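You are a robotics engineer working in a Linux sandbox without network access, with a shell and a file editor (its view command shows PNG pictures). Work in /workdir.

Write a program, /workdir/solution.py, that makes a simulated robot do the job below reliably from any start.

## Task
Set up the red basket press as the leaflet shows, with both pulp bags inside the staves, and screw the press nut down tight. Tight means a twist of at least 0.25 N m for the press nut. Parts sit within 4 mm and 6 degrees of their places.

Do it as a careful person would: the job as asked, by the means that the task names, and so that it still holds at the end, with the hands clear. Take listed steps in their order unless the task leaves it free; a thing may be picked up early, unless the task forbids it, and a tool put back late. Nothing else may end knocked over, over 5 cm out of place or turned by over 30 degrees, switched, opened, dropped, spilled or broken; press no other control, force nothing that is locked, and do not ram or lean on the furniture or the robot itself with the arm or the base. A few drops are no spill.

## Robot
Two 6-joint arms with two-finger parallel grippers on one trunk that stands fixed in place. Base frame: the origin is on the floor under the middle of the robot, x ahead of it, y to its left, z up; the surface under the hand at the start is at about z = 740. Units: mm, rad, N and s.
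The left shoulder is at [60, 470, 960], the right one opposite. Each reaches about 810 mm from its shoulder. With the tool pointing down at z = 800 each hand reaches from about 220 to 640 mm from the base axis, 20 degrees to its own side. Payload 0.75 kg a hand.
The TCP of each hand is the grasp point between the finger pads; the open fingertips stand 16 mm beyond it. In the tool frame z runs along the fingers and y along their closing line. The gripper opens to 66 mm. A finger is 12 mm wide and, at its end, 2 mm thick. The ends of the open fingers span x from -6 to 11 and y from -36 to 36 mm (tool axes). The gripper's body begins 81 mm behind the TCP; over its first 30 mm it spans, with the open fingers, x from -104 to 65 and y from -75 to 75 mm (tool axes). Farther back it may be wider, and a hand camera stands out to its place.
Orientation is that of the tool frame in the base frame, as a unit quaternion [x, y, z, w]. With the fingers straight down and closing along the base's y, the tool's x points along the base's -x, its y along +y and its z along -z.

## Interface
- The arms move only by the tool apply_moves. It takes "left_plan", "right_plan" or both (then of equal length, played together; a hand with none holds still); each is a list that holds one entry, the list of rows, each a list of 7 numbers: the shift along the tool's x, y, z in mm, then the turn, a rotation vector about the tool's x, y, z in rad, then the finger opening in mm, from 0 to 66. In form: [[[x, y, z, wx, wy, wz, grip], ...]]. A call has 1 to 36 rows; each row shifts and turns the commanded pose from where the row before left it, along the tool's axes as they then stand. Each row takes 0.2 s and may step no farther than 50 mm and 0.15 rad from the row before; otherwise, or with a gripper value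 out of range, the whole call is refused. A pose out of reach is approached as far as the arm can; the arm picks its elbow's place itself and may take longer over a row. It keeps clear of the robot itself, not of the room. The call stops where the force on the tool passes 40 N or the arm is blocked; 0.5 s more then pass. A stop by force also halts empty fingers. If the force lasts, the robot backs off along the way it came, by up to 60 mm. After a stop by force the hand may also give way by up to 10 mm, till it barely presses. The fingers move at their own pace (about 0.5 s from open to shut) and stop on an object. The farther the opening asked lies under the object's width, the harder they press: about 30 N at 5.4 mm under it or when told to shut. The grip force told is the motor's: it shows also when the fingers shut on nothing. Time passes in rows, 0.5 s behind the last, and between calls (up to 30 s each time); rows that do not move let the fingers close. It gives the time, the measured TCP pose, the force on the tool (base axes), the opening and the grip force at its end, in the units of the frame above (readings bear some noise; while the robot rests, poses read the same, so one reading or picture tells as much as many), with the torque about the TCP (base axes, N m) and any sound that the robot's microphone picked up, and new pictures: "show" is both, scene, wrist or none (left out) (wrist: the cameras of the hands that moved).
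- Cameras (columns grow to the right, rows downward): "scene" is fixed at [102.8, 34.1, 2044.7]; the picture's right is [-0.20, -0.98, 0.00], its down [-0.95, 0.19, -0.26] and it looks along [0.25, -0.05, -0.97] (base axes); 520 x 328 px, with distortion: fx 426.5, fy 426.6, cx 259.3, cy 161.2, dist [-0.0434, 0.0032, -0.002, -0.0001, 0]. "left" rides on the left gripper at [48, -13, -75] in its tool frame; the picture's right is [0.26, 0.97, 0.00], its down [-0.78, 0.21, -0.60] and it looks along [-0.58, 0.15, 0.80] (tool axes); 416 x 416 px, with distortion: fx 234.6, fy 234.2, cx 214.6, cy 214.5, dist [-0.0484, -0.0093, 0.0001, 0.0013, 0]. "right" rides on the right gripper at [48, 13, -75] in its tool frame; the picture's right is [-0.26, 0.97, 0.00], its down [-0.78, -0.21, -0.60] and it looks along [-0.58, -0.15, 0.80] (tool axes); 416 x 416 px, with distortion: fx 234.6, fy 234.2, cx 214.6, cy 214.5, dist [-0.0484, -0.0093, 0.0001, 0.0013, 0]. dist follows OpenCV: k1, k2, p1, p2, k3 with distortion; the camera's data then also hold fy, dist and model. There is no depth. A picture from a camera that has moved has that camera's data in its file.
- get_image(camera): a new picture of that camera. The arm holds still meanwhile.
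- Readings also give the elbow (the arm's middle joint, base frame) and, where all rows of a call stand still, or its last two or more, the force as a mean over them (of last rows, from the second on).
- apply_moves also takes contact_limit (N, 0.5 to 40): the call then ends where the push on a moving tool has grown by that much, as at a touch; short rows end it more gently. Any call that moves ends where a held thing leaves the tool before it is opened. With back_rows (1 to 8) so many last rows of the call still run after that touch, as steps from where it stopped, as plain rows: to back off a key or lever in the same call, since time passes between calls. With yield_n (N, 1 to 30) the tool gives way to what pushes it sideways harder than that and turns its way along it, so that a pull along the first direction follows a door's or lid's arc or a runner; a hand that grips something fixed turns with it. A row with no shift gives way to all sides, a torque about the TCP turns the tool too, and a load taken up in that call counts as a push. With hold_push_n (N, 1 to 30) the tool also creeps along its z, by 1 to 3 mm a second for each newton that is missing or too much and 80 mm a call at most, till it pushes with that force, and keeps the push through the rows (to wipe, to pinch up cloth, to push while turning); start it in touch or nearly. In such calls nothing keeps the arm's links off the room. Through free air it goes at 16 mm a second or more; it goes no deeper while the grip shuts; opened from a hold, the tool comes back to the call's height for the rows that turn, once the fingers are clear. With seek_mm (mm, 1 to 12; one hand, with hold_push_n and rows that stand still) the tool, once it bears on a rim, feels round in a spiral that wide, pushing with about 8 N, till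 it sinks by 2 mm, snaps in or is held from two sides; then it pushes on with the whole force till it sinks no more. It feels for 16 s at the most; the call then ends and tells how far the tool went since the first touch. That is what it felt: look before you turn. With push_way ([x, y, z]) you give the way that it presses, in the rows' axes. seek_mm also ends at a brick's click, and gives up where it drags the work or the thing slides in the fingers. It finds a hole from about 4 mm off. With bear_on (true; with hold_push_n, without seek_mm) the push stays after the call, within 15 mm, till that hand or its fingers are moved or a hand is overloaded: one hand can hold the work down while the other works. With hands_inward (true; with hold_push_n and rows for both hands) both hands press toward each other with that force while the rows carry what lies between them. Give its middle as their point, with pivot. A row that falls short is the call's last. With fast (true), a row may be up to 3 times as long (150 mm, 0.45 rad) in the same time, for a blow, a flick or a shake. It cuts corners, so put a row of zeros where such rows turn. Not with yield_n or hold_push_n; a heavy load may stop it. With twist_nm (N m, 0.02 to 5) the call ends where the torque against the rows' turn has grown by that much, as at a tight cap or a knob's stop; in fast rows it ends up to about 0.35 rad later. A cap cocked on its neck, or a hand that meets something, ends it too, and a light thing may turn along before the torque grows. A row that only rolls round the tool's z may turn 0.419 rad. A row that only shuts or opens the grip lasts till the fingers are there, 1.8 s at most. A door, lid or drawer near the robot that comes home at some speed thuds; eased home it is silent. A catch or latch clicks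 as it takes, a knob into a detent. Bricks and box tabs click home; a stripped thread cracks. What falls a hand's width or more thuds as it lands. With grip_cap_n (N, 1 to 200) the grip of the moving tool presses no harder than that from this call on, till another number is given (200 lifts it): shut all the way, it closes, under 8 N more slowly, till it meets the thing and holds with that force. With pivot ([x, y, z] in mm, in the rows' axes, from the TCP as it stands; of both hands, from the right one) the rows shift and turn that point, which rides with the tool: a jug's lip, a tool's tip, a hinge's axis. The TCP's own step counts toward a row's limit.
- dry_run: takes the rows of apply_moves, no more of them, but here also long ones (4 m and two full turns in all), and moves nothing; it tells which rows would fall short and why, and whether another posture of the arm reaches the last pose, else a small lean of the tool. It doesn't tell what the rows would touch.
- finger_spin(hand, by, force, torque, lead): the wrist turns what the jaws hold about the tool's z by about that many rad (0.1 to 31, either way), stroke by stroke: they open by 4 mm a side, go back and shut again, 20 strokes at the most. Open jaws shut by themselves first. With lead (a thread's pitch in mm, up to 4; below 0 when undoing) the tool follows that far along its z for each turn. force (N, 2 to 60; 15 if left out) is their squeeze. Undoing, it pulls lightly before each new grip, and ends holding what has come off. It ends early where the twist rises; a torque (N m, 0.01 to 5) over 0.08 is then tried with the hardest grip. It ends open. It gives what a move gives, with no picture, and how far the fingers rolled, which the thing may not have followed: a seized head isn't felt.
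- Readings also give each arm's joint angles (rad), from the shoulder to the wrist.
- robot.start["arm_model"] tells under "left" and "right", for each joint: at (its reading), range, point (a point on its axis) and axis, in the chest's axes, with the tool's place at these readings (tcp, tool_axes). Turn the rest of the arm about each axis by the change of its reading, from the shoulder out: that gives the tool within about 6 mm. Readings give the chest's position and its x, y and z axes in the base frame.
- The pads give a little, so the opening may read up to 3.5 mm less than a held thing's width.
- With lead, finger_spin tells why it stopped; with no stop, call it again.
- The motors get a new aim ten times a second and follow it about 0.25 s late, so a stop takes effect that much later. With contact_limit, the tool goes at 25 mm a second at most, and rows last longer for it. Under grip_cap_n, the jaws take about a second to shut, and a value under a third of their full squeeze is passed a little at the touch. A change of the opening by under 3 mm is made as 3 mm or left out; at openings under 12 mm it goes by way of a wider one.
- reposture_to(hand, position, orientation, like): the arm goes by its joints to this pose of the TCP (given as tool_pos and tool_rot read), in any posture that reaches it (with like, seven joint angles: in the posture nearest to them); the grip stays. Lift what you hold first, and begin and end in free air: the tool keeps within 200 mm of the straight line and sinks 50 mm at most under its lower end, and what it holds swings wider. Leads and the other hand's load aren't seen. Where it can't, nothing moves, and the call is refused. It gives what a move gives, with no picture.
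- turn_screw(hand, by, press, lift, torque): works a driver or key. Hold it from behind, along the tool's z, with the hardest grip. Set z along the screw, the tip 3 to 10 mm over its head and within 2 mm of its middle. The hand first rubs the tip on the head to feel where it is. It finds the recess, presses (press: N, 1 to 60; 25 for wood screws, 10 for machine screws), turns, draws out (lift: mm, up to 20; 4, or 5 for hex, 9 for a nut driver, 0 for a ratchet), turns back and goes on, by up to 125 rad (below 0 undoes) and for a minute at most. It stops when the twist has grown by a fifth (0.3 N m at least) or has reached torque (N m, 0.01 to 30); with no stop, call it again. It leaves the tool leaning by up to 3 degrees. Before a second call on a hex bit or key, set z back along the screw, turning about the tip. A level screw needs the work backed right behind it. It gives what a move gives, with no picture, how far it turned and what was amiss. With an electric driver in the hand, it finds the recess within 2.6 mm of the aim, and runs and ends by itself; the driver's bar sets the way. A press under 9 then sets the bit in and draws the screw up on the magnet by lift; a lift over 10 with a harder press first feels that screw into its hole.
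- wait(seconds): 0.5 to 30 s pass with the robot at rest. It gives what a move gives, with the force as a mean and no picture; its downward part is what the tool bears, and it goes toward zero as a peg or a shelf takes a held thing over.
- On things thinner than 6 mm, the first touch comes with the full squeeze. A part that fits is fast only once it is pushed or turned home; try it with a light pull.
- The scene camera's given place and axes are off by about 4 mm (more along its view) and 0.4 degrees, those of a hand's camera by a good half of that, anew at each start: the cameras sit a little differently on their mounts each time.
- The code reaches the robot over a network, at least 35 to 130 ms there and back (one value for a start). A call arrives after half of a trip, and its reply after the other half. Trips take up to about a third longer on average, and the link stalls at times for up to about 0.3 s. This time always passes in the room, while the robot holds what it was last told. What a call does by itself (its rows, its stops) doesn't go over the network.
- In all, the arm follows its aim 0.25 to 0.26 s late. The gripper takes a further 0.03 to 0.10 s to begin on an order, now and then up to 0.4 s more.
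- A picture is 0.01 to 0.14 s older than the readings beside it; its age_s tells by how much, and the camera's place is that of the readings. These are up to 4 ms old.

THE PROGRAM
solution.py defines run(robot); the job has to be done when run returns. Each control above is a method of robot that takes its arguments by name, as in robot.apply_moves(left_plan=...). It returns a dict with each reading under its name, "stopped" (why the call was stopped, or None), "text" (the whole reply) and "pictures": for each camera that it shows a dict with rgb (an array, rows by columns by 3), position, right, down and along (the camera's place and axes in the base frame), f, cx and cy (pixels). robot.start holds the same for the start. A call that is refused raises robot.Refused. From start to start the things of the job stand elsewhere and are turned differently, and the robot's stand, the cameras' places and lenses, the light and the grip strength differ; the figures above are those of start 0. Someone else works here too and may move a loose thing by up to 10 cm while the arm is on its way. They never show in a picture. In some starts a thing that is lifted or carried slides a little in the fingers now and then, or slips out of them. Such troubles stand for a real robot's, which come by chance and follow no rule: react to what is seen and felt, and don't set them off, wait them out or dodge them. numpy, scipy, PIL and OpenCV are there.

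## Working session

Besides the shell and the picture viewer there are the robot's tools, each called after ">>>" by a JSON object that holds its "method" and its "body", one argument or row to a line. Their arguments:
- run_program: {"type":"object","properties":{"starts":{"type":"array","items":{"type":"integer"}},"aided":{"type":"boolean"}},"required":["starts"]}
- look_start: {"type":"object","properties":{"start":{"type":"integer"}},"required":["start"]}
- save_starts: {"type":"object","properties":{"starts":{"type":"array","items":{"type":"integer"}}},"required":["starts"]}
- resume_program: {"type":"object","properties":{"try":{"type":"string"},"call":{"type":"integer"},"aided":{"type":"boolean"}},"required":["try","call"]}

Start 0 reads:
t: 0.0
left_tool_pos: [299.1, 744.0, 1074.5]
left_tool_rot: [-0.002, 1.0, -0.01, -0.009]
left_ft_force: [0.1, 0.5, -0.3]
left_torque: [-0.02, 0.0, -0.01]
left_finger_gap: 66.1
left_grasp_force: 0.1
left_joint angles: [-0.852, 0.033, 0.0, 1.484, -0.002, 1.651, -0.85]
left_elbow: [106.0, 522.2, 1258.0]
right_tool_pos: [271.6, -98.1, 1084.1]
right_tool_rot: [-0.003, 1.0, -0.01, -0.005]
right_ft_force: [-0.7, 0.3, 0.3]
right_torque: [0.02, 0.02, 0.02]
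right_finger_gap: 66.1
right_grasp_force: 0.1
right_joint angles: [1.052, 0.267, 0.0, 1.136, 0.0, 1.759, 1.047]
right_elbow: [127.8, -351.1, 1234.1]
chest position: [0.0, 0.1, 959.9]
chest axes: [[1.0, 0.0, 0.0], [0.0, 1.0, 0.0], [0.0, 0.0, 1.0]]
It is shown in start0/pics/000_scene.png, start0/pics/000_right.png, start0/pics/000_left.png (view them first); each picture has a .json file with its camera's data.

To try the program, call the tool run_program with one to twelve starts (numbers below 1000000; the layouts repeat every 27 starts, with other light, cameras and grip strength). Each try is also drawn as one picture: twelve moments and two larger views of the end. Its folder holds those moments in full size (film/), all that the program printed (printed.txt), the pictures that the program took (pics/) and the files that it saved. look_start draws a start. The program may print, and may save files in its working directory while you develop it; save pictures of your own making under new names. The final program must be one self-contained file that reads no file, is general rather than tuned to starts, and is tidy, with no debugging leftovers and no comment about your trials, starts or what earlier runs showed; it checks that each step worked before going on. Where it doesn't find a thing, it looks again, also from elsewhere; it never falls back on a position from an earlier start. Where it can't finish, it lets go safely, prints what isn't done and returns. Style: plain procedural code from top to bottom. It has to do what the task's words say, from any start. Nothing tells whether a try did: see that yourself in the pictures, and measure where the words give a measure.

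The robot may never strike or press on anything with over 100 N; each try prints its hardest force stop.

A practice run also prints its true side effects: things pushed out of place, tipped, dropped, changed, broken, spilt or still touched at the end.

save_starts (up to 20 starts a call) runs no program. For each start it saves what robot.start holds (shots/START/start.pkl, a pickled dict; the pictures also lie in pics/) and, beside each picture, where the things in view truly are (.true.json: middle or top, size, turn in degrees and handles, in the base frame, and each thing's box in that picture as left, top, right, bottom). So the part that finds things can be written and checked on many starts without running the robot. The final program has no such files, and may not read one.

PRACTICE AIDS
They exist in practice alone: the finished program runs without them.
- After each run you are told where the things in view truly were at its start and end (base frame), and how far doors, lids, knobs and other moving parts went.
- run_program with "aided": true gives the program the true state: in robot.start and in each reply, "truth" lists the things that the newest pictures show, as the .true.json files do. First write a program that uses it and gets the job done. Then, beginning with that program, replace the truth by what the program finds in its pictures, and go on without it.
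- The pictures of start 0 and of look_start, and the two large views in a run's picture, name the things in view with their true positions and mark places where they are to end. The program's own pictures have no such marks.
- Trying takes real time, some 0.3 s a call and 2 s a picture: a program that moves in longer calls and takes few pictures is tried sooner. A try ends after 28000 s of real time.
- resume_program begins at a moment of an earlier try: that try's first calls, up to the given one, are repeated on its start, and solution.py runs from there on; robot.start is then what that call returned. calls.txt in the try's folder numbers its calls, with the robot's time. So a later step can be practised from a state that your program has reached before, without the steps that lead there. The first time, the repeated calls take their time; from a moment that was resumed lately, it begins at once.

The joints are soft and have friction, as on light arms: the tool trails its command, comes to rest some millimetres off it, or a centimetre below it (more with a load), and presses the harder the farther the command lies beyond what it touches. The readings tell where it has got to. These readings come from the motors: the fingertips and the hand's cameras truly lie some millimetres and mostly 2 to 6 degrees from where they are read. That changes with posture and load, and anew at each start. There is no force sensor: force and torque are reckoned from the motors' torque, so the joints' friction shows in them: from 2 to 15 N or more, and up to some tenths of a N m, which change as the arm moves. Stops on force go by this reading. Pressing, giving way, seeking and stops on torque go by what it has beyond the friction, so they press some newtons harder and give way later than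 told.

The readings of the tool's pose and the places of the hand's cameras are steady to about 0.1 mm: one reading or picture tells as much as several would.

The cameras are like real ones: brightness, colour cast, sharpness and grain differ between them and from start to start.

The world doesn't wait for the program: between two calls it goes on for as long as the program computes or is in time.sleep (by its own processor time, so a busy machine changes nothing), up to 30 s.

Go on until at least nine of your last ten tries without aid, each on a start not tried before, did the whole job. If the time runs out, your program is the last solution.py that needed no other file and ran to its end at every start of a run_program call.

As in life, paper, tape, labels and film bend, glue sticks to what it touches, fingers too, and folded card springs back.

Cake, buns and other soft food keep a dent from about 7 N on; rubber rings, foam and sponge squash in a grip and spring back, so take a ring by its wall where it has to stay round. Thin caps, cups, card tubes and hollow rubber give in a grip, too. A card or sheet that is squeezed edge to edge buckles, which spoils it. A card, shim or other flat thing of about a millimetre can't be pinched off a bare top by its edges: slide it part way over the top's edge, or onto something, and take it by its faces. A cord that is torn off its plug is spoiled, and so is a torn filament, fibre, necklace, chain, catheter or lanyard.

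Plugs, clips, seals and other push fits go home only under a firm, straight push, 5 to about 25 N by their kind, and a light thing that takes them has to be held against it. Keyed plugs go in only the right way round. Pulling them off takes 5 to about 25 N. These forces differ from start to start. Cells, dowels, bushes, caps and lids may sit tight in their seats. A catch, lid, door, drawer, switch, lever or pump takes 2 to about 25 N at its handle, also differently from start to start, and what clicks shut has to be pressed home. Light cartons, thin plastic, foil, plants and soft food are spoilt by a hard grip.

```bash
cd /workdir; ls -laR . | head -50; cat start0/pics/*.json; nproc; free -g; python3 -V
```

```text
.:
total 16
drwxr-xr-x  4 agent agent 4096 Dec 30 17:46 .
drwxr-xr-x 22 root  root  4096 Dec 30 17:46 ..
drwxr-xr-x  2 agent agent 4096 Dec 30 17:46 pics
drwxr-xr-x  3 agent agent 4096 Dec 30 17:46 start0

./pics:
total 8
drwxr-xr-x 2 agent agent 4096 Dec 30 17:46 .
drwxr-xr-x 4 agent agent 4096 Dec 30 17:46 ..

./start0:
total 12
drwxr-xr-x 3 agent agent 4096 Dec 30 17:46 .
drwxr-xr-x 4 agent agent 4096 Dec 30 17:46 ..
drwxr-xr-x 2 agent agent 4096 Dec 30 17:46 pics

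./start0/pics:
total 788
drwxr-xr-x 2 agent agent   4096 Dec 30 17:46 .
drwxr-xr-x 3 agent agent   4096 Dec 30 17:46 ..
-rw-r--r-- 1 agent agent    275 Jan  1  1970 000_left.json
-rw-r--r-- 1 agent agent 272238 Jan  1  1970 000_left.png
-rw-r--r-- 1 agent agent    274 Jan  1  1970 000_right.json
-rw-r--r-- 1 agent agent 264206 Jan  1  1970 000_right.png
-rw-r--r-- 1 agent agent    275 Jan  1  1970 000_scene.json
-rw-r--r-- 1 agent agent 244661 Jan  1  1970 000_scene.png
{"position": [252.9, 732.6, 1150.3], "right": [-0.2588, 0.9658, -0.0145], "down": [0.786, 0.2193, 0.5781], "along": [0.5615, 0.1382, -0.8159], "f": 234.6, "cx": 214.6, "cy": 214.5, "fy": 234.2, "dist": [-0.0484, -0.0093, 0.0001, 0.0013, 0], "model": "radial", "age_s": 0.022}{"position": [226.1, -85.2, 1159.1], "right": [0.251, 0.9678, -0.0216], "down": [0.7833, -0.19, 0.5918], "along": [0.5686, -0.1655, -0.8058], "f": 234.6, "cx": 214.6, "cy": 214.5, "fy": 234.2, "dist": [-0.0484, -0.0093, 0.0001, 0.0013, 0], "model": "radial", "age_s": 0.042}{"position": [102.8, 34.1, 2044.7], "right": [-0.1953, -0.9807, 0.0], "down": [-0.9471, 0.1886, -0.2595], "along": [0.2545, -0.0507, -0.9657], "f": 426.5, "cx": 259.3, "cy": 161.2, "fy": 426.6, "dist": [-0.0434, 0.0032, -0.002, -0.0001, 0], "model": "radial", "age_s": 0.035}2
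               total        used        free      shared  buff/cache   available
Mem:               3           0           3           0           0           3
Swap:              0           0           0
Python 3.13.15
```

View /workdir/start0/pics/000_scene.png

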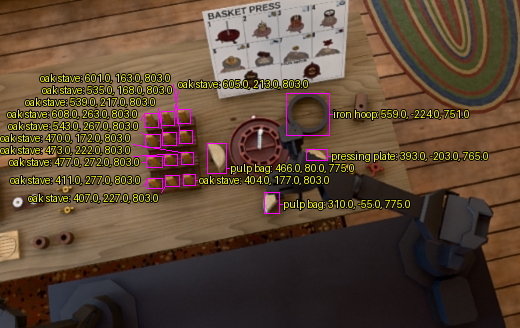

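View /workdir/start0/pics/000_right.png

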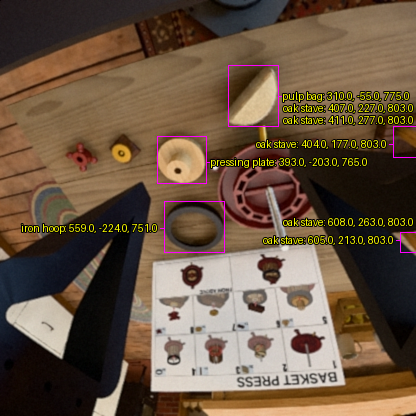

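View /workdir/start0/pics/000_left.png

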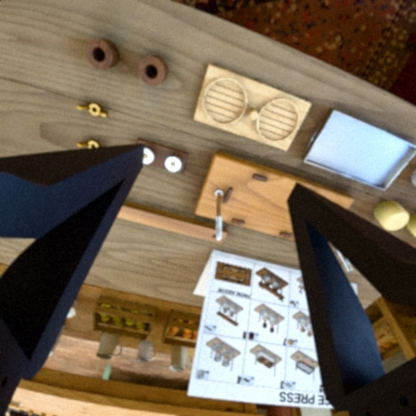

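>>> {"method": "save_starts", "body": {
  "starts": [0,1,2,3,4,5,6,7,8,9,10,11,12,13,14,15,16,17,18,19]
}}

```text
shots/0: start.pkl, pics/000_scene.true.json, pics/000_right.true.json, pics/000_left.true.json
shots/1: start.pkl, pics/000_scene.true.json, pics/000_right.true.json, pics/000_left.true.json
shots/2: start.pkl, pics/000_scene.true.json, pics/000_right.true.json, pics/000_left.true.json
shots/3: start.pkl, pics/000_scene.true.json, pics/000_right.true.json, pics/000_left.true.json
shots/4: start.pkl, pics/000_scene.true.json, pics/000_right.true.json, pics/000_left.true.json
shots/5: start.pkl, pics/000_scene.true.json, pics/000_right.true.json, pics/000_left.true.json
shots/6: start.pkl, pics/000_scene.true.json, pics/000_right.true.json, pics/000_left.true.json
shots/7: start.pkl, pics/000_scene.true.json, pics/000_right.true.json, pics/000_left.true.json
shots/8: start.pkl, pics/000_scene.true.json, pics/000_right.true.json, pics/000_left.true.json
shots/9: start.pkl, pics/000_scene.true.json, pics/000_right.true.json, pics/000_left.true.json
shots/10: start.pkl, pics/000_scene.true.json, pics/000_right.true.json, pics/000_left.true.json
shots/11: start.pkl, pics/000_scene.true.json, pics/000_right.true.json, pics/000_left.true.json
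shots/12: start.pkl, pics/000_scene.true.json, pics/000_right.true.json, pics/000_left.true.json
shots/13: start.pkl, pics/000_scene.true.json, pics/000_right.true.json, pics/000_left.true.json
shots/14: start.pkl, pics/000_scene.true.json, pics/000_right.true.json, pics/000_left.true.json
shots/15: start.pkl, pics/000_scene.true.json, pics/000_right.true.json, pics/000_left.true.json
shots/16: start.pkl, pics/000_scene.true.json, pics/000_right.true.json, pics/000_left.true.json
shots/17: start.pkl, pics/000_scene.true.json, pics/000_right.true.json, pics/000_left.true.json
shots/18: start.pkl, pics/000_scene.true.json, pics/000_right.true.json, pics/000_left.true.json
shots/19: start.pkl, pics/000_scene.true.json, pics/000_right.true.json, pics/000_left.true.json
```

>>> {"method": "look_start", "body": {
  "start": 1
}}

```text
t: 0.0
left_tool_pos: [263.1, 121.4, 1084.6]
left_tool_rot: [0.002, 1.0, 0.008, -0.003]
left_ft_force: [0.0, -0.3, -0.1]
left_torque: [0.01, 0.03, -0.03]
left_finger_gap: 66.1
left_grasp_force: 0.0
left_joint angles: [1.044, 0.171, 0.0, 1.271, -0.002, 1.717, 1.04]
left_elbow: [115.1, 374.9, 1246.2]
right_tool_pos: [260.4, -126.2, 1112.8]
right_tool_rot: [-0.002, 1.0, -0.009, -0.005]
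right_ft_force: [0.1, -0.4, 0.2]
right_torque: [-0.01, 0.01, 0.01]
right_finger_gap: 66.1
right_grasp_force: 0.2
right_joint angles: [1.042, 0.169, 0.0, 1.176, 0.002, 1.817, 1.038]
right_elbow: [115.1, -376.1, 1246.0]
chest position: [0.0, -0.1, 960.2]
chest axes: [[1.0, 0.0, 0.0], [0.0, 1.0, 0.0], [0.0, 0.0, 1.0]]
pictures: runs/002_start1/pics/000_scene.png, runs/002_start1/pics/000_right.png, runs/002_start1/pics/000_left.png
```

```bash
cd /workdir; ls -R shots/0 runs; python3 -c "
import json
for c in ['scene','right','left']:
    d=json.load(open(f'shots/0/pics/000_{c}.true.json'))
    print(c, type(d))
    for t in (d if isinstance(d,list) else d.items()): print('  ',t)
import pickle
s=pickle.load(open('shots/0/start.pkl','rb'))
for k,v in s.items():
    if k!='pictures': print(k,':',v)
print({k:(v if k!='rgb' else v.shape) for k,v in s['pictures']['scene'].items()})
"
```

```text
runs:
002_start1

runs/002_start1:
pics

runs/002_start1/pics:
000_left.json
000_left.png
000_right.json
000_right.png
000_scene.json
000_scene.png

shots/0:
pics
start.pkl

shots/0/pics:
000_left.json
000_left.png
000_left.true.json
000_right.json
000_right.png
000_right.true.json
000_scene.json
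000_scene.png
000_scene.true.json
scene <class 'dict'>
   ('time_s', 0.0)
   ('things', [{'name': 'oak stave', 'centre': [411.0, 277.0, 803.0], 'size': [21.0, 10.0, 110.0], 'yaw': -94.0, 'tilt': 0, 'foot_top_z': [748.0, 858.0], 'box': [147, 178, 162, 188]}, {'name': 'oak stave', 'centre': [407.0, 227.0, 803.0], 'size': [21.0, 10.0, 110.0], 'yaw': -94.0, 'tilt': 0, 'foot_top_z': [748.0, 858.0], 'box': [165, 175, 179, 186]}, {'name': 'oak stave', 'centre': [404.0, 177.0, 803.0], 'size': [21.0, 10.0, 110.0], 'yaw': -94.0, 'tilt': 0, 'foot_top_z': [748.0, 858.0], 'box': [183, 174, 195, 185]}, {'name': 'oak stave', 'centre': [477.0, 272.0, 803.0], 'size': [21.0, 10.0, 110.0], 'yaw': -94.0, 'tilt': 0, 'foot_top_z': [748.0, 858.0], 'box': [146, 156, 162, 167]}, {'name': 'oak stave', 'centre': [473.0, 222.0, 803.0], 'size': [21.0, 10.0, 110.0], 'yaw': -94.0, 'tilt': 0, 'foot_top_z': [748.0, 858.0], 'box': [164, 154, 177, 165]}, {'name': 'oak stave', 'centre': [470.0, 172.0, 803.0], 'size': [21.0, 10.0, 110.0], 'yaw': -94.0, 'tilt': 0, 'foot_top_z': [748.0, 858.0], 'box': [181, 152, 193, 164]}, {'name': 'oak stave', 'centre': [543.0, 267.0, 803.0], 'size': [21.0, 10.0, 110.0], 'yaw': -94.0, 'tilt': 0, 'foot_top_z': [748.0, 858.0], 'box': [145, 134, 160, 147]}, {'name': 'oak stave', 'centre': [539.0, 217.0, 803.0], 'size': [21.0, 10.0, 110.0], 'yaw': -94.0, 'tilt': 0, 'foot_top_z': [748.0, 858.0], 'box': [162, 132, 176, 145]}, {'name': 'oak stave', 'centre': [535.0, 168.0, 803.0], 'size': [21.0, 10.0, 110.0], 'yaw': -94.0, 'tilt': 0, 'foot_top_z': [748.0, 858.0], 'box': [179, 130, 192, 143]}, {'name': 'oak stave', 'centre': [608.0, 263.0, 803.0], 'size': [21.0, 10.0, 110.0], 'yaw': -94.0, 'tilt': 0, 'foot_top_z': [748.0, 858.0], 'box': [144, 113, 158, 127]}, {'name': 'oak stave',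 'centre': [605.0, 213.0, 803.0], 'size': [21.0, 10.0, 110.0], 'yaw': -94.0, 'tilt': 0, 'foot_top_z': [748.0, 858.0], 'box': [161, 111, 174, 125]}, {'name': 'oak stave', 'centre': [601.0, 163.0, 803.0], 'size': [21.0, 10.0, 110.0], 'yaw': -94.0, 'tilt': 0, 'foot_top_z': [748.0, 858.0], 'box': [177, 109, 190, 123]}, {'name': 'pulp bag', 'centre': [466.0, 80.0, 775.0], 'size': [89.0, 37.0, 70.0], 'yaw': -166.0, 'tilt': 0, 'foot_top_z': [740.0, 810.0], 'box': [207, 143, 226, 173]}, {'name': 'pulp bag', 'centre': [310.0, -55.0, 775.0], 'size': [89.0, 37.0, 70.0], 'yaw': -52.0, 'tilt': 0, 'foot_top_z': [740.0, 810.0], 'box': [264, 192, 279, 213]}, {'name': 'iron hoop', 'centre': [559.0, -224.0, 751.0], 'size': [136.0, 136.0, 22.0], 'yaw': 7.0, 'tilt': 0, 'foot_top_z': [740.0, 762.0], 'box': [286, 93, 329, 135]}, {'name': 'pressing plate', 'centre': [393.0, -203.0, 765.0], 'size': [90.0, 90.0, 50.0], 'yaw': 99.0, 'tilt': 0, 'foot_top_z': [740.0, 790.0], 'box': [306, 149, 327, 160]}])
right <class 'dict'>
   ('time_s', 0.0)
   ('things', [{'name': 'oak stave', 'centre': [411.0, 277.0, 803.0], 'size': [21.0, 10.0, 110.0], 'yaw': -94.0, 'tilt': 0, 'foot_top_z': [748.0, 858.0], 'box': [450, 122, 457, 132]}, {'name': 'oak stave', 'centre': [407.0, 227.0, 803.0], 'size': [21.0, 10.0, 110.0], 'yaw': -94.0, 'tilt': 0, 'foot_top_z': [748.0, 858.0], 'box': [423, 124, 458, 151]}, {'name': 'oak stave', 'centre': [404.0, 177.0, 803.0], 'size': [21.0, 10.0, 110.0], 'yaw': -94.0, 'tilt': 0, 'foot_top_z': [748.0, 858.0], 'box': [393, 126, 446, 157]}, {'name': 'oak stave', 'centre': [477.0, 272.0, 803.0], 'size': [21.0, 10.0, 110.0], 'yaw': -94.0, 'tilt': 0, 'foot_top_z': [748.0, 858.0]}, {'name': 'oak stave', 'centre': [473.0, 222.0, 803.0], 'size': [21.0, 10.0, 110.0], 'yaw': -94.0, 'tilt':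 0, 'foot_top_z': [748.0, 858.0]}, {'name': 'oak stave', 'centre': [470.0, 172.0, 803.0], 'size': [21.0, 10.0, 110.0], 'yaw': -94.0, 'tilt': 0, 'foot_top_z': [748.0, 858.0]}, {'name': 'oak stave', 'centre': [543.0, 267.0, 803.0], 'size': [21.0, 10.0, 110.0], 'yaw': -94.0, 'tilt': 0, 'foot_top_z': [748.0, 858.0]}, {'name': 'oak stave', 'centre': [539.0, 217.0, 803.0], 'size': [21.0, 10.0, 110.0], 'yaw': -94.0, 'tilt': 0, 'foot_top_z': [748.0, 858.0]}, {'name': 'oak stave', 'centre': [535.0, 168.0, 803.0], 'size': [21.0, 10.0, 110.0], 'yaw': -94.0, 'tilt': 0, 'foot_top_z': [748.0, 858.0]}, {'name': 'oak stave', 'centre': [608.0, 263.0, 803.0], 'size': [21.0, 10.0, 110.0], 'yaw': -94.0, 'tilt': 0, 'foot_top_z': [748.0, 858.0], 'box': [426, 230, 454, 249]}, {'name': 'oak stave', 'centre': [605.0, 213.0, 803.0], 'size': [21.0, 10.0, 110.0], 'yaw': -94.0, 'tilt': 0, 'foot_top_z': [748.0, 858.0], 'box': [400, 232, 428, 252]}, {'name': 'oak stave', 'centre': [601.0, 163.0, 803.0], 'size': [21.0, 10.0, 110.0], 'yaw': -94.0, 'tilt': 0, 'foot_top_z': [748.0, 858.0]}, {'name': 'pulp bag', 'centre': [466.0, 80.0, 775.0], 'size': [89.0, 37.0, 70.0], 'yaw': -166.0, 'tilt': 0, 'foot_top_z': [740.0, 810.0]}, {'name': 'pulp bag', 'centre': [310.0, -55.0, 775.0], 'size': [89.0, 37.0, 70.0], 'yaw': -52.0, 'tilt': 0, 'foot_top_z': [740.0, 810.0], 'box': [228, 65, 278, 126]}, {'name': 'iron hoop', 'centre': [559.0, -224.0, 751.0], 'size': [136.0, 136.0, 22.0], 'yaw': 7.0, 'tilt': 0, 'foot_top_z': [740.0, 762.0], 'box': [164, 201, 224, 252]}, {'name': 'pressing plate', 'centre': [393.0, -203.0, 765.0], 'size': [90.0, 90.0, 50.0], 'yaw': 99.0, 'tilt': 0, 'foot_top_z': [740.0, 790.0], 'box': [157, 136, 206, 183]}])
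left <class 'dict'>
   ('time_s', 0.0)
   ('things', [{'name': 'oak stave', 'centre': [411.0, 277.0, 803.0], 'size': [21.0, 10.0, 110.0], 'yaw': -94.0, 'tilt': 0, 'foot_top_z': [748.0, 858.0]}, {'name': 'oak stave', 'centre': [407.0, 227.0, 803.0], 'size': [21.0, 10.0, 110.0], 'yaw': -94.0, 'tilt': 0, 'foot_top_z': [748.0, 858.0]}, {'name': 'oak stave', 'centre': [404.0, 177.0, 803.0], 'size': [21.0, 10.0, 110.0], 'yaw': -94.0, 'tilt': 0, 'foot_top_z': [748.0, 858.0]}, {'name': 'oak stave', 'centre': [477.0, 272.0, 803.0], 'size': [21.0, 10.0, 110.0], 'yaw': -94.0, 'tilt': 0, 'foot_top_z': [748.0, 858.0]}, {'name': 'oak stave', 'centre': [473.0, 222.0, 803.0], 'size': [21.0, 10.0, 110.0], 'yaw': -94.0, 'tilt': 0, 'foot_top_z': [748.0, 858.0]}, {'name': 'oak stave', 'centre': [470.0, 172.0, 803.0], 'size': [21.0, 10.0, 110.0], 'yaw': -94.0, 'tilt': 0, 'foot_top_z': [748.0, 858.0]}, {'name': 'oak stave', 'centre': [543.0, 267.0, 803.0], 'size': [21.0, 10.0, 110.0], 'yaw': -94.0, 'tilt': 0, 'foot_top_z': [748.0, 858.0]}, {'name': 'oak stave', 'centre': [539.0, 217.0, 803.0], 'size': [21.0, 10.0, 110.0], 'yaw': -94.0, 'tilt': 0, 'foot_top_z': [748.0, 858.0]}, {'name': 'oak stave', 'centre': [535.0, 168.0, 803.0], 'size': [21.0, 10.0, 110.0], 'yaw': -94.0, 'tilt': 0, 'foot_top_z': [748.0, 858.0]}, {'name': 'oak stave', 'centre': [608.0, 263.0, 803.0], 'size': [21.0, 10.0, 110.0], 'yaw': -94.0, 'tilt': 0, 'foot_top_z': [748.0, 858.0]}, {'name': 'oak stave', 'centre': [605.0, 213.0, 803.0], 'size': [21.0, 10.0, 110.0], 'yaw': -94.0, 'tilt': 0, 'foot_top_z': [748.0, 858.0]}, {'name': 'oak stave', 'centre': [601.0, 163.0, 803.0], 'size': [21.0, 10.0, 110.0], 'yaw': -94.0, 'tilt': 0, 'foot_top_z': [748.0, 858.0]}, {'name': 'pulp bag', 'centre': [466.0, 80.0, 775.0], 'size': [89.0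, 37.0, 70.0], 'yaw': -166.0, 'tilt': 0, 'foot_top_z': [740.0, 810.0]}, {'name': 'pulp bag', 'centre': [310.0, -55.0, 775.0], 'size': [89.0, 37.0, 70.0], 'yaw': -52.0, 'tilt': 0, 'foot_top_z': [740.0, 810.0]}, {'name': 'iron hoop', 'centre': [559.0, -224.0, 751.0], 'size': [136.0, 136.0, 22.0], 'yaw': 7.0, 'tilt': 0, 'foot_top_z': [740.0, 762.0]}, {'name': 'pressing plate', 'centre': [393.0, -203.0, 765.0], 'size': [90.0, 90.0, 50.0], 'yaw': 99.0, 'tilt': 0, 'foot_top_z': [740.0, 790.0]}])
stopped : None
text : t: 0.0
left_tool_pos: [299.1, 744.0, 1074.5]
left_tool_rot: [-0.002, 1.0, -0.01, -0.009]
left_ft_force: [0.1, 0.5, -0.3]
left_torque: [-0.02, 0.0, -0.01]
left_finger_gap: 66.1
left_grasp_force: 0.1
left_joint angles: [-0.852, 0.033, 0.0, 1.484, -0.002, 1.651, -0.85]
left_elbow: [106.0, 522.2, 1258.0]
right_tool_pos: [271.6, -98.1, 1084.1]
right_tool_rot: [-0.003, 1.0, -0.01, -0.005]
right_ft_force: [-0.7, 0.3, 0.3]
right_torque: [0.02, 0.02, 0.02]
right_finger_gap: 66.1
right_grasp_force: 0.1
right_joint angles: [1.052, 0.267, 0.0, 1.136, 0.0, 1.759, 1.047]
right_elbow: [127.8, -351.1, 1234.1]
chest position: [0.0, 0.1, 959.9]
chest axes: [[1.0, 0.0, 0.0], [0.0, 1.0, 0.0], [0.0, 0.0, 1.0]]
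t : 0.0
left_tool_pos : [299.1, 744.0, 1074.5]
left_tool_rot : [-0.002, 1.0, -0.01, -0.009]
left_ft_force : [0.1, 0.5, -0.3]
left_torque : [-0.02, 0.0, -0.01]
left_finger_gap : 66.1
left_grasp_force : 0.1
left_joint angles : [-0.852, 0.033, 0.0, 1.484, -0.002, 1.651, -0.85]
left_elbow : [106.0, 522.2, 1258.0]
right_tool_pos : [271.6, -98.1, 1084.1]
right_tool_rot : [-0.003, 1.0, -0.01, -0.005]
right_ft_force : [-0.7, 0.3, 0.3]
right_torque : [0.02, 0.02, 0.02]
right_finger_gap : 66.1
right_grasp_force : 0.1
right_joint angles : [1.052, 0.267, 0.0, 1.136, 0.0, 1.759, 1.047]
right_elbow : [127.8, -351.1, 1234.1]
chest position : [0.0, 0.1, 959.9]
chest axes : [[1.0, 0.0, 0.0], [0.0, 1.0, 0.0], [0.0, 0.0, 1.0]]
arm_model : {'left': {'at': [-0.85242, 0.03299, 0.0, 1.48353, -0.00157, 1.65195, -0.85015], 'range': [[-3.05433, 3.05433], [-1.81514, 1.22173], [0.0, 0.0], [0.03491, 3.10669], [-3.05433, 3.05433], [-1.8326, 2.19911], [-3.05433, 3.05433]], 'point': [[60.0, 470.0, -48.0], [60.0, 470.0, 0.0], [60.0, 470.0, 0.0], [105.7, 522.2, 297.9], [237.1, 672.6, 308.7], [302.8, 747.8, 314.2], [300.9, 745.8, 209.5]], 'axis': [[0.0, 0.0, -1.0], [-0.7529, 0.6582, 0.0], [0.0, 0.0, 0.0], [-0.7529, 0.6582, 0.0], [-0.6572, -0.7518, -0.0543], [-0.7529, 0.6581, 0.0015], [0.0188, 0.0192, 0.9996]], 'slides': [False, False, False, False, False, False, False], 'tcp': [299.2, 743.9, 114.5], 'tool_axes': [[-0.9998, -0.003, 0.018], [-0.0034, 0.9998, -0.0191], [-0.018, -0.0192, -0.9997]]}, 'right': {'at': [1.05313, 0.26704, 0.0, 1.13673, 0.0007, 1.75982, 1.04702], 'range': [[-3.05433, 3.05433], [-1.81514, 1.22173], [0.0, 0.0], [0.03491, 3.10669], [-3.05433, 3.05433], [-1.8326, 2.19911], [-3.05433, 3.05433]], 'point': [[60.0, -470.0, -48.1], [60.0, -470.0, 0.0], [60.0, -470.0, 0.0], [127.6, -351.3, 273.6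], [225.2, -179.9, 306.9], [274.0, -94.2, 323.5], [272.8, -96.2, 218.8]], 'axis': [[0.0, 0.0, 1.0], [-0.869, 0.4948, 0.0], [0.0, 0.0, 0.0], [-0.869, 0.4948, 0.0], [0.4879, 0.8569, 0.1662], [-0.8691, 0.4947, 0.0007], [-0.0116, -0.0189, -0.9998]], 'slides': [False, False, False, False, False, False, False], 'tcp': [271.7, -98.0, 123.8], 'tool_axes': [[-0.9999, -0.0054, 0.0109], [-0.0056, 0.9998, -0.0189], [-0.0108, -0.0189, -0.9998]]}}
{'position': array([ 102.8,   34.1, 2044.7]), 'right': array([-0.1953, -0.9807,  0.    ]), 'down': array([-0.9471,  0.1886, -0.2595]), 'along': array([ 0.2545, -0.0507, -0.9657]), 'f': 426.5, 'cx': 259.3, 'cy': 161.2, 'fy': 426.6, 'dist': array([-0.0434,  0.0032, -0.002 , -0.0001,  0.    ]), 'model': 'radial', 'age_s': 0.035, 'rgb': (328, 520, 3)}
```

```bash
cd /workdir; mkdir -p tmp; python3 -c "
from PIL import Image
ims=[Image.open(f'shots/{i}/pics/000_scene.png') for i in range(12)]
W=Image.new('RGB',(520*3,328*4))
for i,im in enumerate(ims): W.paste(im,((i%3)*520,(i//3)*328))
W.save('tmp/scenes.png')
im=Image.open('shots/0/pics/000_right.png').rotate(180).resize((1248,1248),Image.LANCZOS); im.save('tmp/r0.png')
"
```

```text
(no output)
```

View /workdir/tmp/scenes.png

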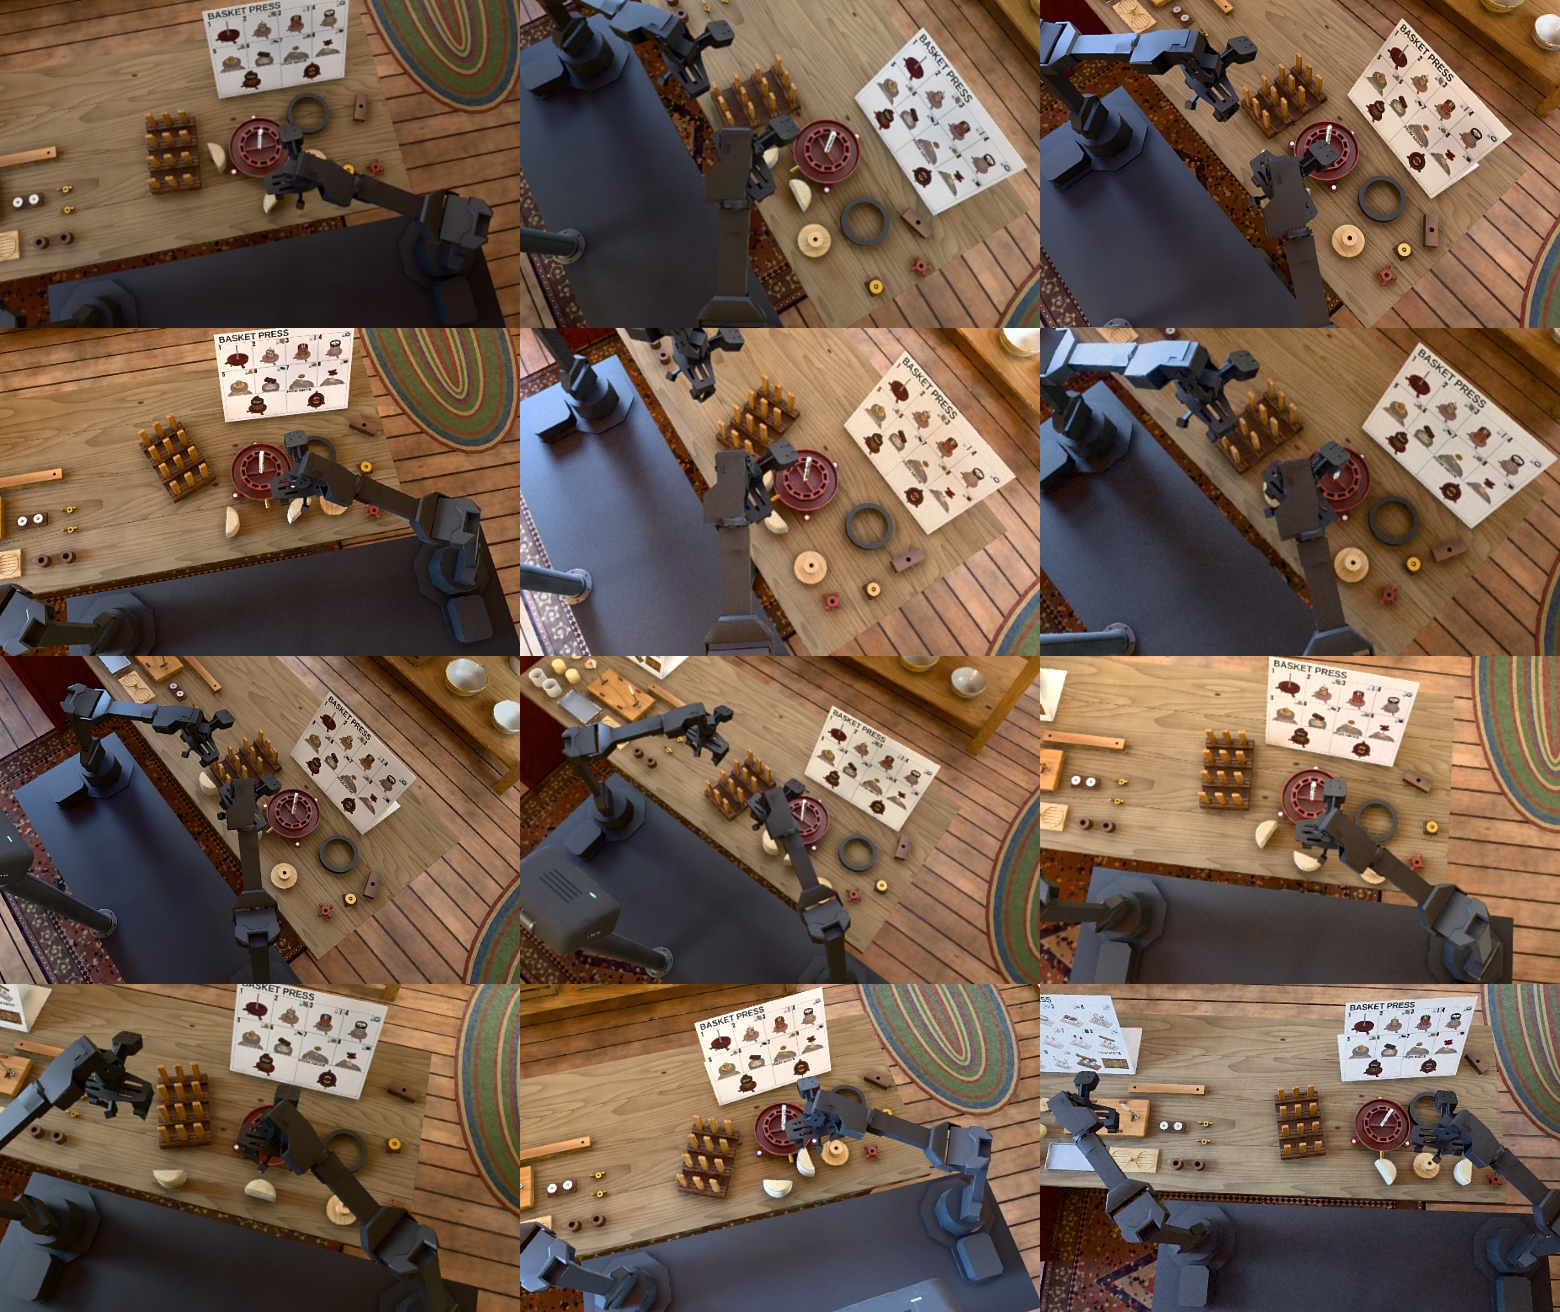

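View /workdir/tmp/r0.png

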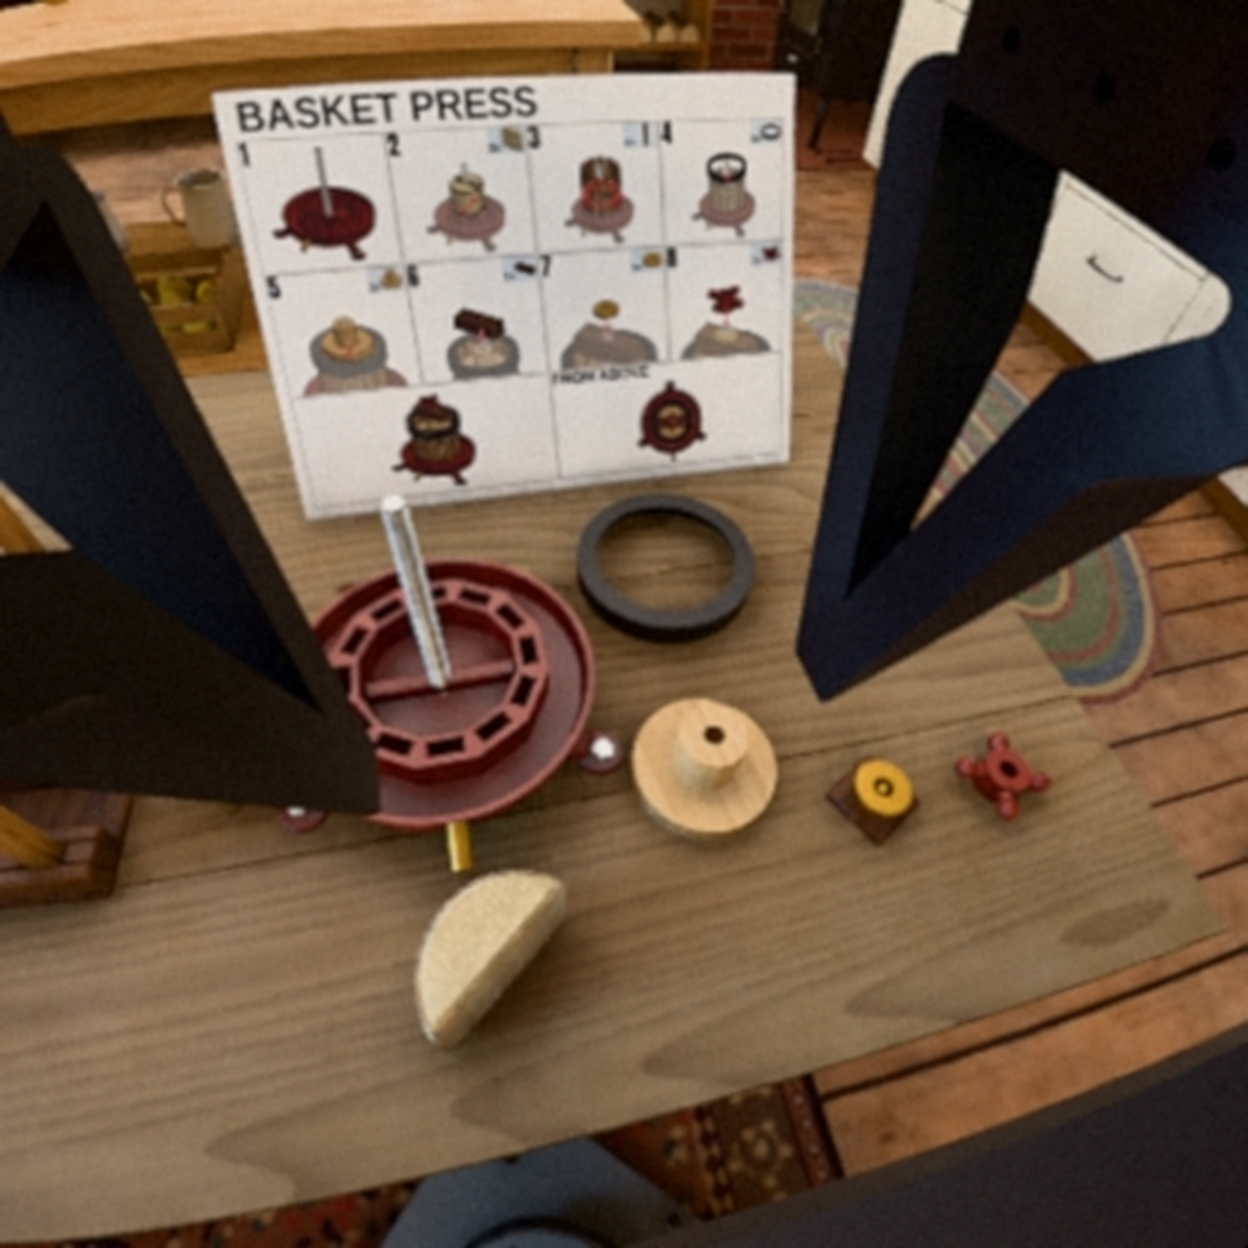

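>>> {"method": "save_starts", "body": {
  "starts": [20,21,22,23,24,25,26,27,28,29,30,31,32,33,34,35,36,37,38,39]
}}

```text
shots/20: start.pkl, pics/000_scene.true.json, pics/000_right.true.json, pics/000_left.true.json
shots/21: start.pkl, pics/000_scene.true.json, pics/000_right.true.json, pics/000_left.true.json
shots/22: start.pkl, pics/000_scene.true.json, pics/000_right.true.json, pics/000_left.true.json
shots/23: start.pkl, pics/000_scene.true.json, pics/000_right.true.json, pics/000_left.true.json
shots/24: start.pkl, pics/000_scene.true.json, pics/000_right.true.json, pics/000_left.true.json
shots/25: start.pkl, pics/000_scene.true.json, pics/000_right.true.json, pics/000_left.true.json
shots/26: start.pkl, pics/000_scene.true.json, pics/000_right.true.json, pics/000_left.true.json
shots/27: start.pkl, pics/000_scene.true.json, pics/000_right.true.json, pics/000_left.true.json
shots/28: start.pkl, pics/000_scene.true.json, pics/000_right.true.json, pics/000_left.true.json
shots/29: start.pkl, pics/000_scene.true.json, pics/000_right.true.json, pics/000_left.true.json
shots/30: start.pkl, pics/000_scene.true.json, pics/000_right.true.json, pics/000_left.true.json
shots/31: start.pkl, pics/000_scene.true.json, pics/000_right.true.json, pics/000_left.true.json
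shots/32: start.pkl, pics/000_scene.true.json, pics/000_right.true.json, pics/000_left.true.json
shots/33: start.pkl, pics/000_scene.true.json, pics/000_right.true.json, pics/000_left.true.json
shots/34: start.pkl, pics/000_scene.true.json, pics/000_right.true.json, pics/000_left.true.json
shots/35: start.pkl, pics/000_scene.true.json, pics/000_right.true.json, pics/000_left.true.json
shots/36: start.pkl, pics/000_scene.true.json, pics/000_right.true.json, pics/000_left.true.json
shots/37: start.pkl, pics/000_scene.true.json, pics/000_right.true.json, pics/000_left.true.json
shots/38: start.pkl, pics/000_scene.true.json, pics/000_right.true.json, pics/000_left.true.json
shots/39: start.pkl, pics/000_scene.true.json, pics/000_right.true.json, pics/000_left.true.json
```

```bash
cd /workdir; python3 -c "
import json,pickle,numpy as np
for i in range(29):
    T={}
    for c in ['scene','right','left']:
        d=json.load(open(f'shots/{i}/pics/000_{c}.true.json'))
        if i==1 and c=='scene': print(d.keys())
        for t in d['things']:
            T[(t['name'],tuple(t['centre']))]=t
    s=pickle.load(open(f'shots/{i}/start.pkl','rb'))
    st=[t for t in T.values() if t['name']=='oak stave']
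    print(i,'cam',s['pictures']['scene']['position'],round(s['pictures']['scene']['f']),'staves',len(st),np.mean([t['centre'] for t in st],0).round(),st[0]['yaw'], '|', ' '.join(f\"{t['name'].split()[-1]}{[int(x) for x in t['centre'][:2]]}{int(t['yaw'])}\" for t in T.values() if t['name']!='oak stave'))
    if i in(1,2): 
        for t in T.values():
            if t['name']!='oak stave': print('    ',t)
"
```

```text
0 cam [ 102.8   34.1 2044.7] 426 staves 12 [506. 220. 803.] -94.0 | bag[466, 80]-166 bag[310, -55]-52 hoop[559, -224]7 plate[393, -203]99
dict_keys(['time_s', 'things'])
1 cam [ 227.3 -329.  1908.6] 412 staves 12 [424. 148. 803.] -94.0 | bag[352, -37]169 bag[397, -171]-94 hoop[511, -324]-97 plate[361, -298]69
     {'name': 'pulp bag', 'centre': [352.0, -37.0, 775.0], 'size': [89.0, 37.0, 70.0], 'yaw': 169.0, 'tilt': 0, 'foot_top_z': [740.0, 810.0], 'box': [74, 88, 122, 148]}
     {'name': 'pulp bag', 'centre': [397.0, -171.0, 775.0], 'size': [89.0, 37.0, 70.0], 'yaw': -94.0, 'tilt': 0, 'foot_top_z': [740.0, 810.0], 'box': [-26, 96, 51, 143]}
     {'name': 'iron hoop', 'centre': [511.0, -324.0, 751.0], 'size': [136.0, 136.0, 22.0], 'yaw': -97.0, 'tilt': 0, 'foot_top_z': [740.0, 762.0], 'box': [-27, 135, -8, 162]}
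     {'name': 'pressing plate', 'centre': [361.0, -298.0, 765.0], 'size': [90.0, 90.0, 50.0], 'yaw': 69.0, 'tilt': 0, 'foot_top_z': [740.0, 790.0]}
2 cam [ 155.4 -254.1 1852.8] 396 staves 12 [543. 273. 803.] -93.0 | bag[354, 124]-136 bag[351, -8]14 hoop[547, -160]-110 plate[390, -185]-8
     {'name': 'pulp bag', 'centre': [354.0, 124.0, 775.0], 'size': [89.0, 37.0, 70.0], 'yaw': -136.0, 'tilt': 0, 'foot_top_z': [740.0, 810.0], 'box': [153, 67, 198, 126]}
     {'name': 'pulp bag', 'centre': [351.0, -8.0, 775.0], 'size': [89.0, 37.0, 70.0], 'yaw': 14.0, 'tilt': 0, 'foot_top_z': [740.0, 810.0], 'box': [59, 46, 113, 114]}
     {'name': 'iron hoop', 'centre': [547.0, -160.0, 751.0], 'size': [136.0, 136.0, 22.0], 'yaw': -110.0, 'tilt': 0, 'foot_top_z': [740.0, 762.0], 'box': [-6, 128, 51, 147]}
     {'name': 'pressing plate', 'centre': [390.0, -185.0, 765.0], 'size': [90.0, 90.0, 50.0], 'yaw': -8.0, 'tilt': 0, 'foot_top_z': [740.0, 790.0], 'box': [-24, 49, 33, 111]}
3 cam [   5.3   97.2 2049.1] 426 staves 12 [563. 260. 803.] -67.0 | bag[323, 114]168 bag[334, -87]-55 hoop[503, -186]76 plate[342, -212]-98
4 cam [ 197.7 -349.8 1861.2] 393 staves 12 [450. 187. 803.] -70.0 | bag[370, 8]-135 bag[323, -108]99 hoop[554, -260]143 plate[346, -269]177
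5 cam [ 128.2 -257.1 1885.4] 426 staves 12 [412. 216. 803.] -95.0 | bag[312, 26]98 bag[294, -113]108 hoop[507, -240]-9 plate[338, -246]-82
6 cam [  57.6 -468.7 2182.4] 426 staves 12 [505. 216. 803.] -95.0 | bag[337, 231]92 bag[380, -17]-116 hoop[556, -260]-170 plate[356, -205]-158
7 cam [ -70.2 -371.7 2192.9] 426 staves 12 [438. 222. 803.] -100.0 | bag[323, -8]60 bag[338, -121]-54 hoop[495, -279]178 plate[301, -250]-169
8 cam [ 1.1480e+02 -1.3000e+00  2.0488e+03] 426 staves 12 [528. 279. 803.] -86.0 | bag[348, 133]-27 bag[269, -3]74 hoop[430, -205]8 plate[280, -213]-7
9 cam [-1.6000e+00 -9.4000e+01  1.9409e+03] 426 staves 12 [491. 282. 803.] -70.0 | bag[265, 247]105 bag[303, -14]-92 hoop[481, -218]-21 plate[311, -248]-73
10 cam [-122.4  118.3 2050.9] 426 staves 12 [428. 208. 803.] -113.0 | bag[275, 15]74 bag[338, -85]7 hoop[528, -288]-90 plate[359, -198]-98
11 cam [  42.3  164.8 2101.4] 403 staves 12 [468. 185. 803.] -81.0 | bag[314, -118]-147 bag[321, -372]-7 hoop[539, -271]82 plate[339, -257]-28
12 cam [ -88.  -386.3 2150.3] 426 staves 12 [400. 135. 803.] -88.0 | bag[301, -59]23 bag[360, -192]16 hoop[521, -265]43 plate[342, -298]10
13 cam [ 284.9 -224.6 1893. ] 415 staves 12 [505. 230. 803.] -95.0 | bag[415, 66]0 bag[407, -25]-104 hoop[639, -168]13 plate[481, -201]-175
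14 cam [   5.  -272.  1824.5] 426 staves 12 [458.  76. 803.] -81.0 | bag[288, 136]-99 bag[310, -162]58 hoop[531, -321]-158 plate[336, -376]-141
15 cam [ 283.5 -116.4 1870. ] 406 staves 12 [436. 239. 803.] -94.0 | bag[346, 63]-161 bag[356, -32]26 hoop[585, -138]-39 plate[365, -299]-149
16 cam [ 130.2   61.5 2077.8] 391 staves 12 [450. 105. 803.] -93.0 | bag[429, -58]-104 bag[363, -209]-179 hoop[575, -306]-105 plate[384, -358]134
17 cam [-249.4 1246.5 1899. ] 426 staves 12 [446. 255. 803.] -90.0 | bag[326, 62]-151 bag[315, -112]-152 hoop[521, -164]-93 plate[332, -290]27
18 cam [ 137.4 -194.6 1947.9] 426 staves 12 [502. 266. 803.] -60.0 | bag[306, 66]-82 bag[338, -74]167 hoop[526, -170]57 plate[311, -205]132
19 cam [ 186.  -221.5 1853. ] 336 staves 12 [527. 365. 803.] -61.0 | bag[356, 177]34 bag[268, 172]88 hoop[522, -88]157 plate[338, -51]86
20 cam [ 190.6 -368.1 1919.6] 383 staves 12 [474. 180. 803.] -108.0 | bag[322, 6]19 bag[301, -172]38 hoop[532, -290]-46 plate[333, -351]-128
21 cam [ 194.2 -253.6 1912.5] 407 staves 12 [511. 312. 803.] -87.0 | bag[362, 114]-18 bag[379, -40]129 hoop[517, -177]93 plate[369, -178]-153
22 cam [ 202.8  -75.3 1940.1] 426 staves 12 [503. 230. 803.] -87.0 | bag[372, 28]-60 bag[347, -102]118 hoop[562, -224]100 plate[386, -225]-173
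23 cam [  46.4  135.4 2243.7] 426 staves 12 [491. 279. 803.] -91.0 | bag[359, 64]-117 bag[325, -59]-88 hoop[525, -190]150 plate[368, -224]86
24 cam [ 206.  -115.5 1913.3] 412 staves 12 [539. 324. 803.] -111.0 | bag[395, 117]48 bag[350, -1]-175 hoop[562, -120]-74 plate[345, -179]174
25 cam [ 187.6 -202.7 1940.1] 426 staves 12 [400. 264. 803.] -98.0 | bag[590, 125]-109 bag[325, 91]0 hoop[519, -159]46 plate[338, -172]-45
26 cam [  -9.5   93.5 2051.2] 426 staves 12 [503. 113. 803.] -111.0 | bag[347, -89]-10 bag[361, -188]-133 hoop[574, -385]94 plate[380, -349]59
27 cam [ 148.2 -267.3 1840.3] 376 staves 12 [506. 220. 803.] -94.0 | bag[466, 80]-166 bag[310, -55]-52 hoop[559, -224]7 plate[393, -203]99
28 cam [ 232.1 -355.3 1904.2] 408 staves 12 [424. 148. 803.] -94.0 | bag[352, -37]169 bag[397, -171]-94 hoop[511, -324]-97 plate[361, -298]69
```

```bash
cd /workdir; mkdir -p dev; cat > dev/mv.py <<'EOF'
import numpy as np, pickle, json, time, os
from scipy.spatial.transform import Rotation as Rot

def pose(r, h):
    return np.array(r[h+'_tool_pos'],float), Rot.from_quat(r[h+'_tool_rot']).as_matrix()

def down(yaw=0., pitch=0., roll=0.):
    """yaw about base z; pitch>0 tips fingers so that the camera looks more straight down"""
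    R0=np.diag([-1.,1,-1])
    return Rot.from_euler('z',yaw,degrees=True).as_matrix()@R0@Rot.from_euler('yx',[pitch,roll],degrees=True).as_matrix()

def rows_to(p0,R0,p1,R1,grip,step=40,ang=0.14):
    rv=Rot.from_matrix(R0.T@R1).as_rotvec()
    n=max(1,int(np.ceil(max(np.linalg.norm(p1-p0)/step,np.linalg.norm(rv)/ang))))
    rows=[];R=R0.copy();dR=Rot.from_rotvec(rv/n).as_matrix()
    for i in range(n):
        rows.append([*map(float,R.T@(p1-p0)/n),*map(float,rv/n),float(grip)]);R=R@dR
    return rows
EOF
cat dev/mv.py > solution.py; cat >> solution.py <<'EOF'

def run(robot):
    s=robot.start
    print(os.getcwd(), [a for a in dir(robot) if not a.startswith('_')])
    print(s.keys()); print(json.dumps(s.get('truth'))[:3000])
    cur={h:pose(s,h) for h in('left','right')}
    log=[]
    def go(h,p,R,grip=66,show='wrist',**k):
        p=np.array(p,float)
        rows=rows_to(*cur[h],p,R,grip)
        r=robot.apply_moves(**{h+'_plan':[rows]},show=show,**k)
        cur[h]=(p,R)
        q,S=pose(r,h)
        print('go',p,'err',(q-p).round(1),np.degrees(Rot.from_matrix(S@R.T).as_rotvec()).round(2),r['stopped'],r[h+'_ft_force'])
        log.append(r)
        return r
    r=go('right',[520,-120,1030],down(0,-25)); print(r['text']); print({k:v for k,v in r.items() if k not in('pictures','text','truth')})
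    r=go('right',[620,-60,1000],down(0,-25))
    r=go('right',[620,-190,1000],down(0,-25))
    r=go('right',[620,-190,920],down(0,-25))
    r=go('right',[630,-80,920],down(0,-25))
    r=go('right',[520,-120,1030],down(0,0))
    r=go('right',[430,-50,1030],down(0,25))
    r=go('right',[330,-50,1030],down(0,0))
    r=go('right',[330,-50,900],down(0,0))
    r=go('right',[330,-250,900],down(0,0))
    r=go('right',[330,-320,820],down(0,0))
    r=go('right',[480,-380,850],down(0,0))
    r=go('right',[300,-400,1000],down(0,0),show='both')
    pickle.dump(log,open('log.pkl','wb'))
EOF
```

```text
(no output)
```

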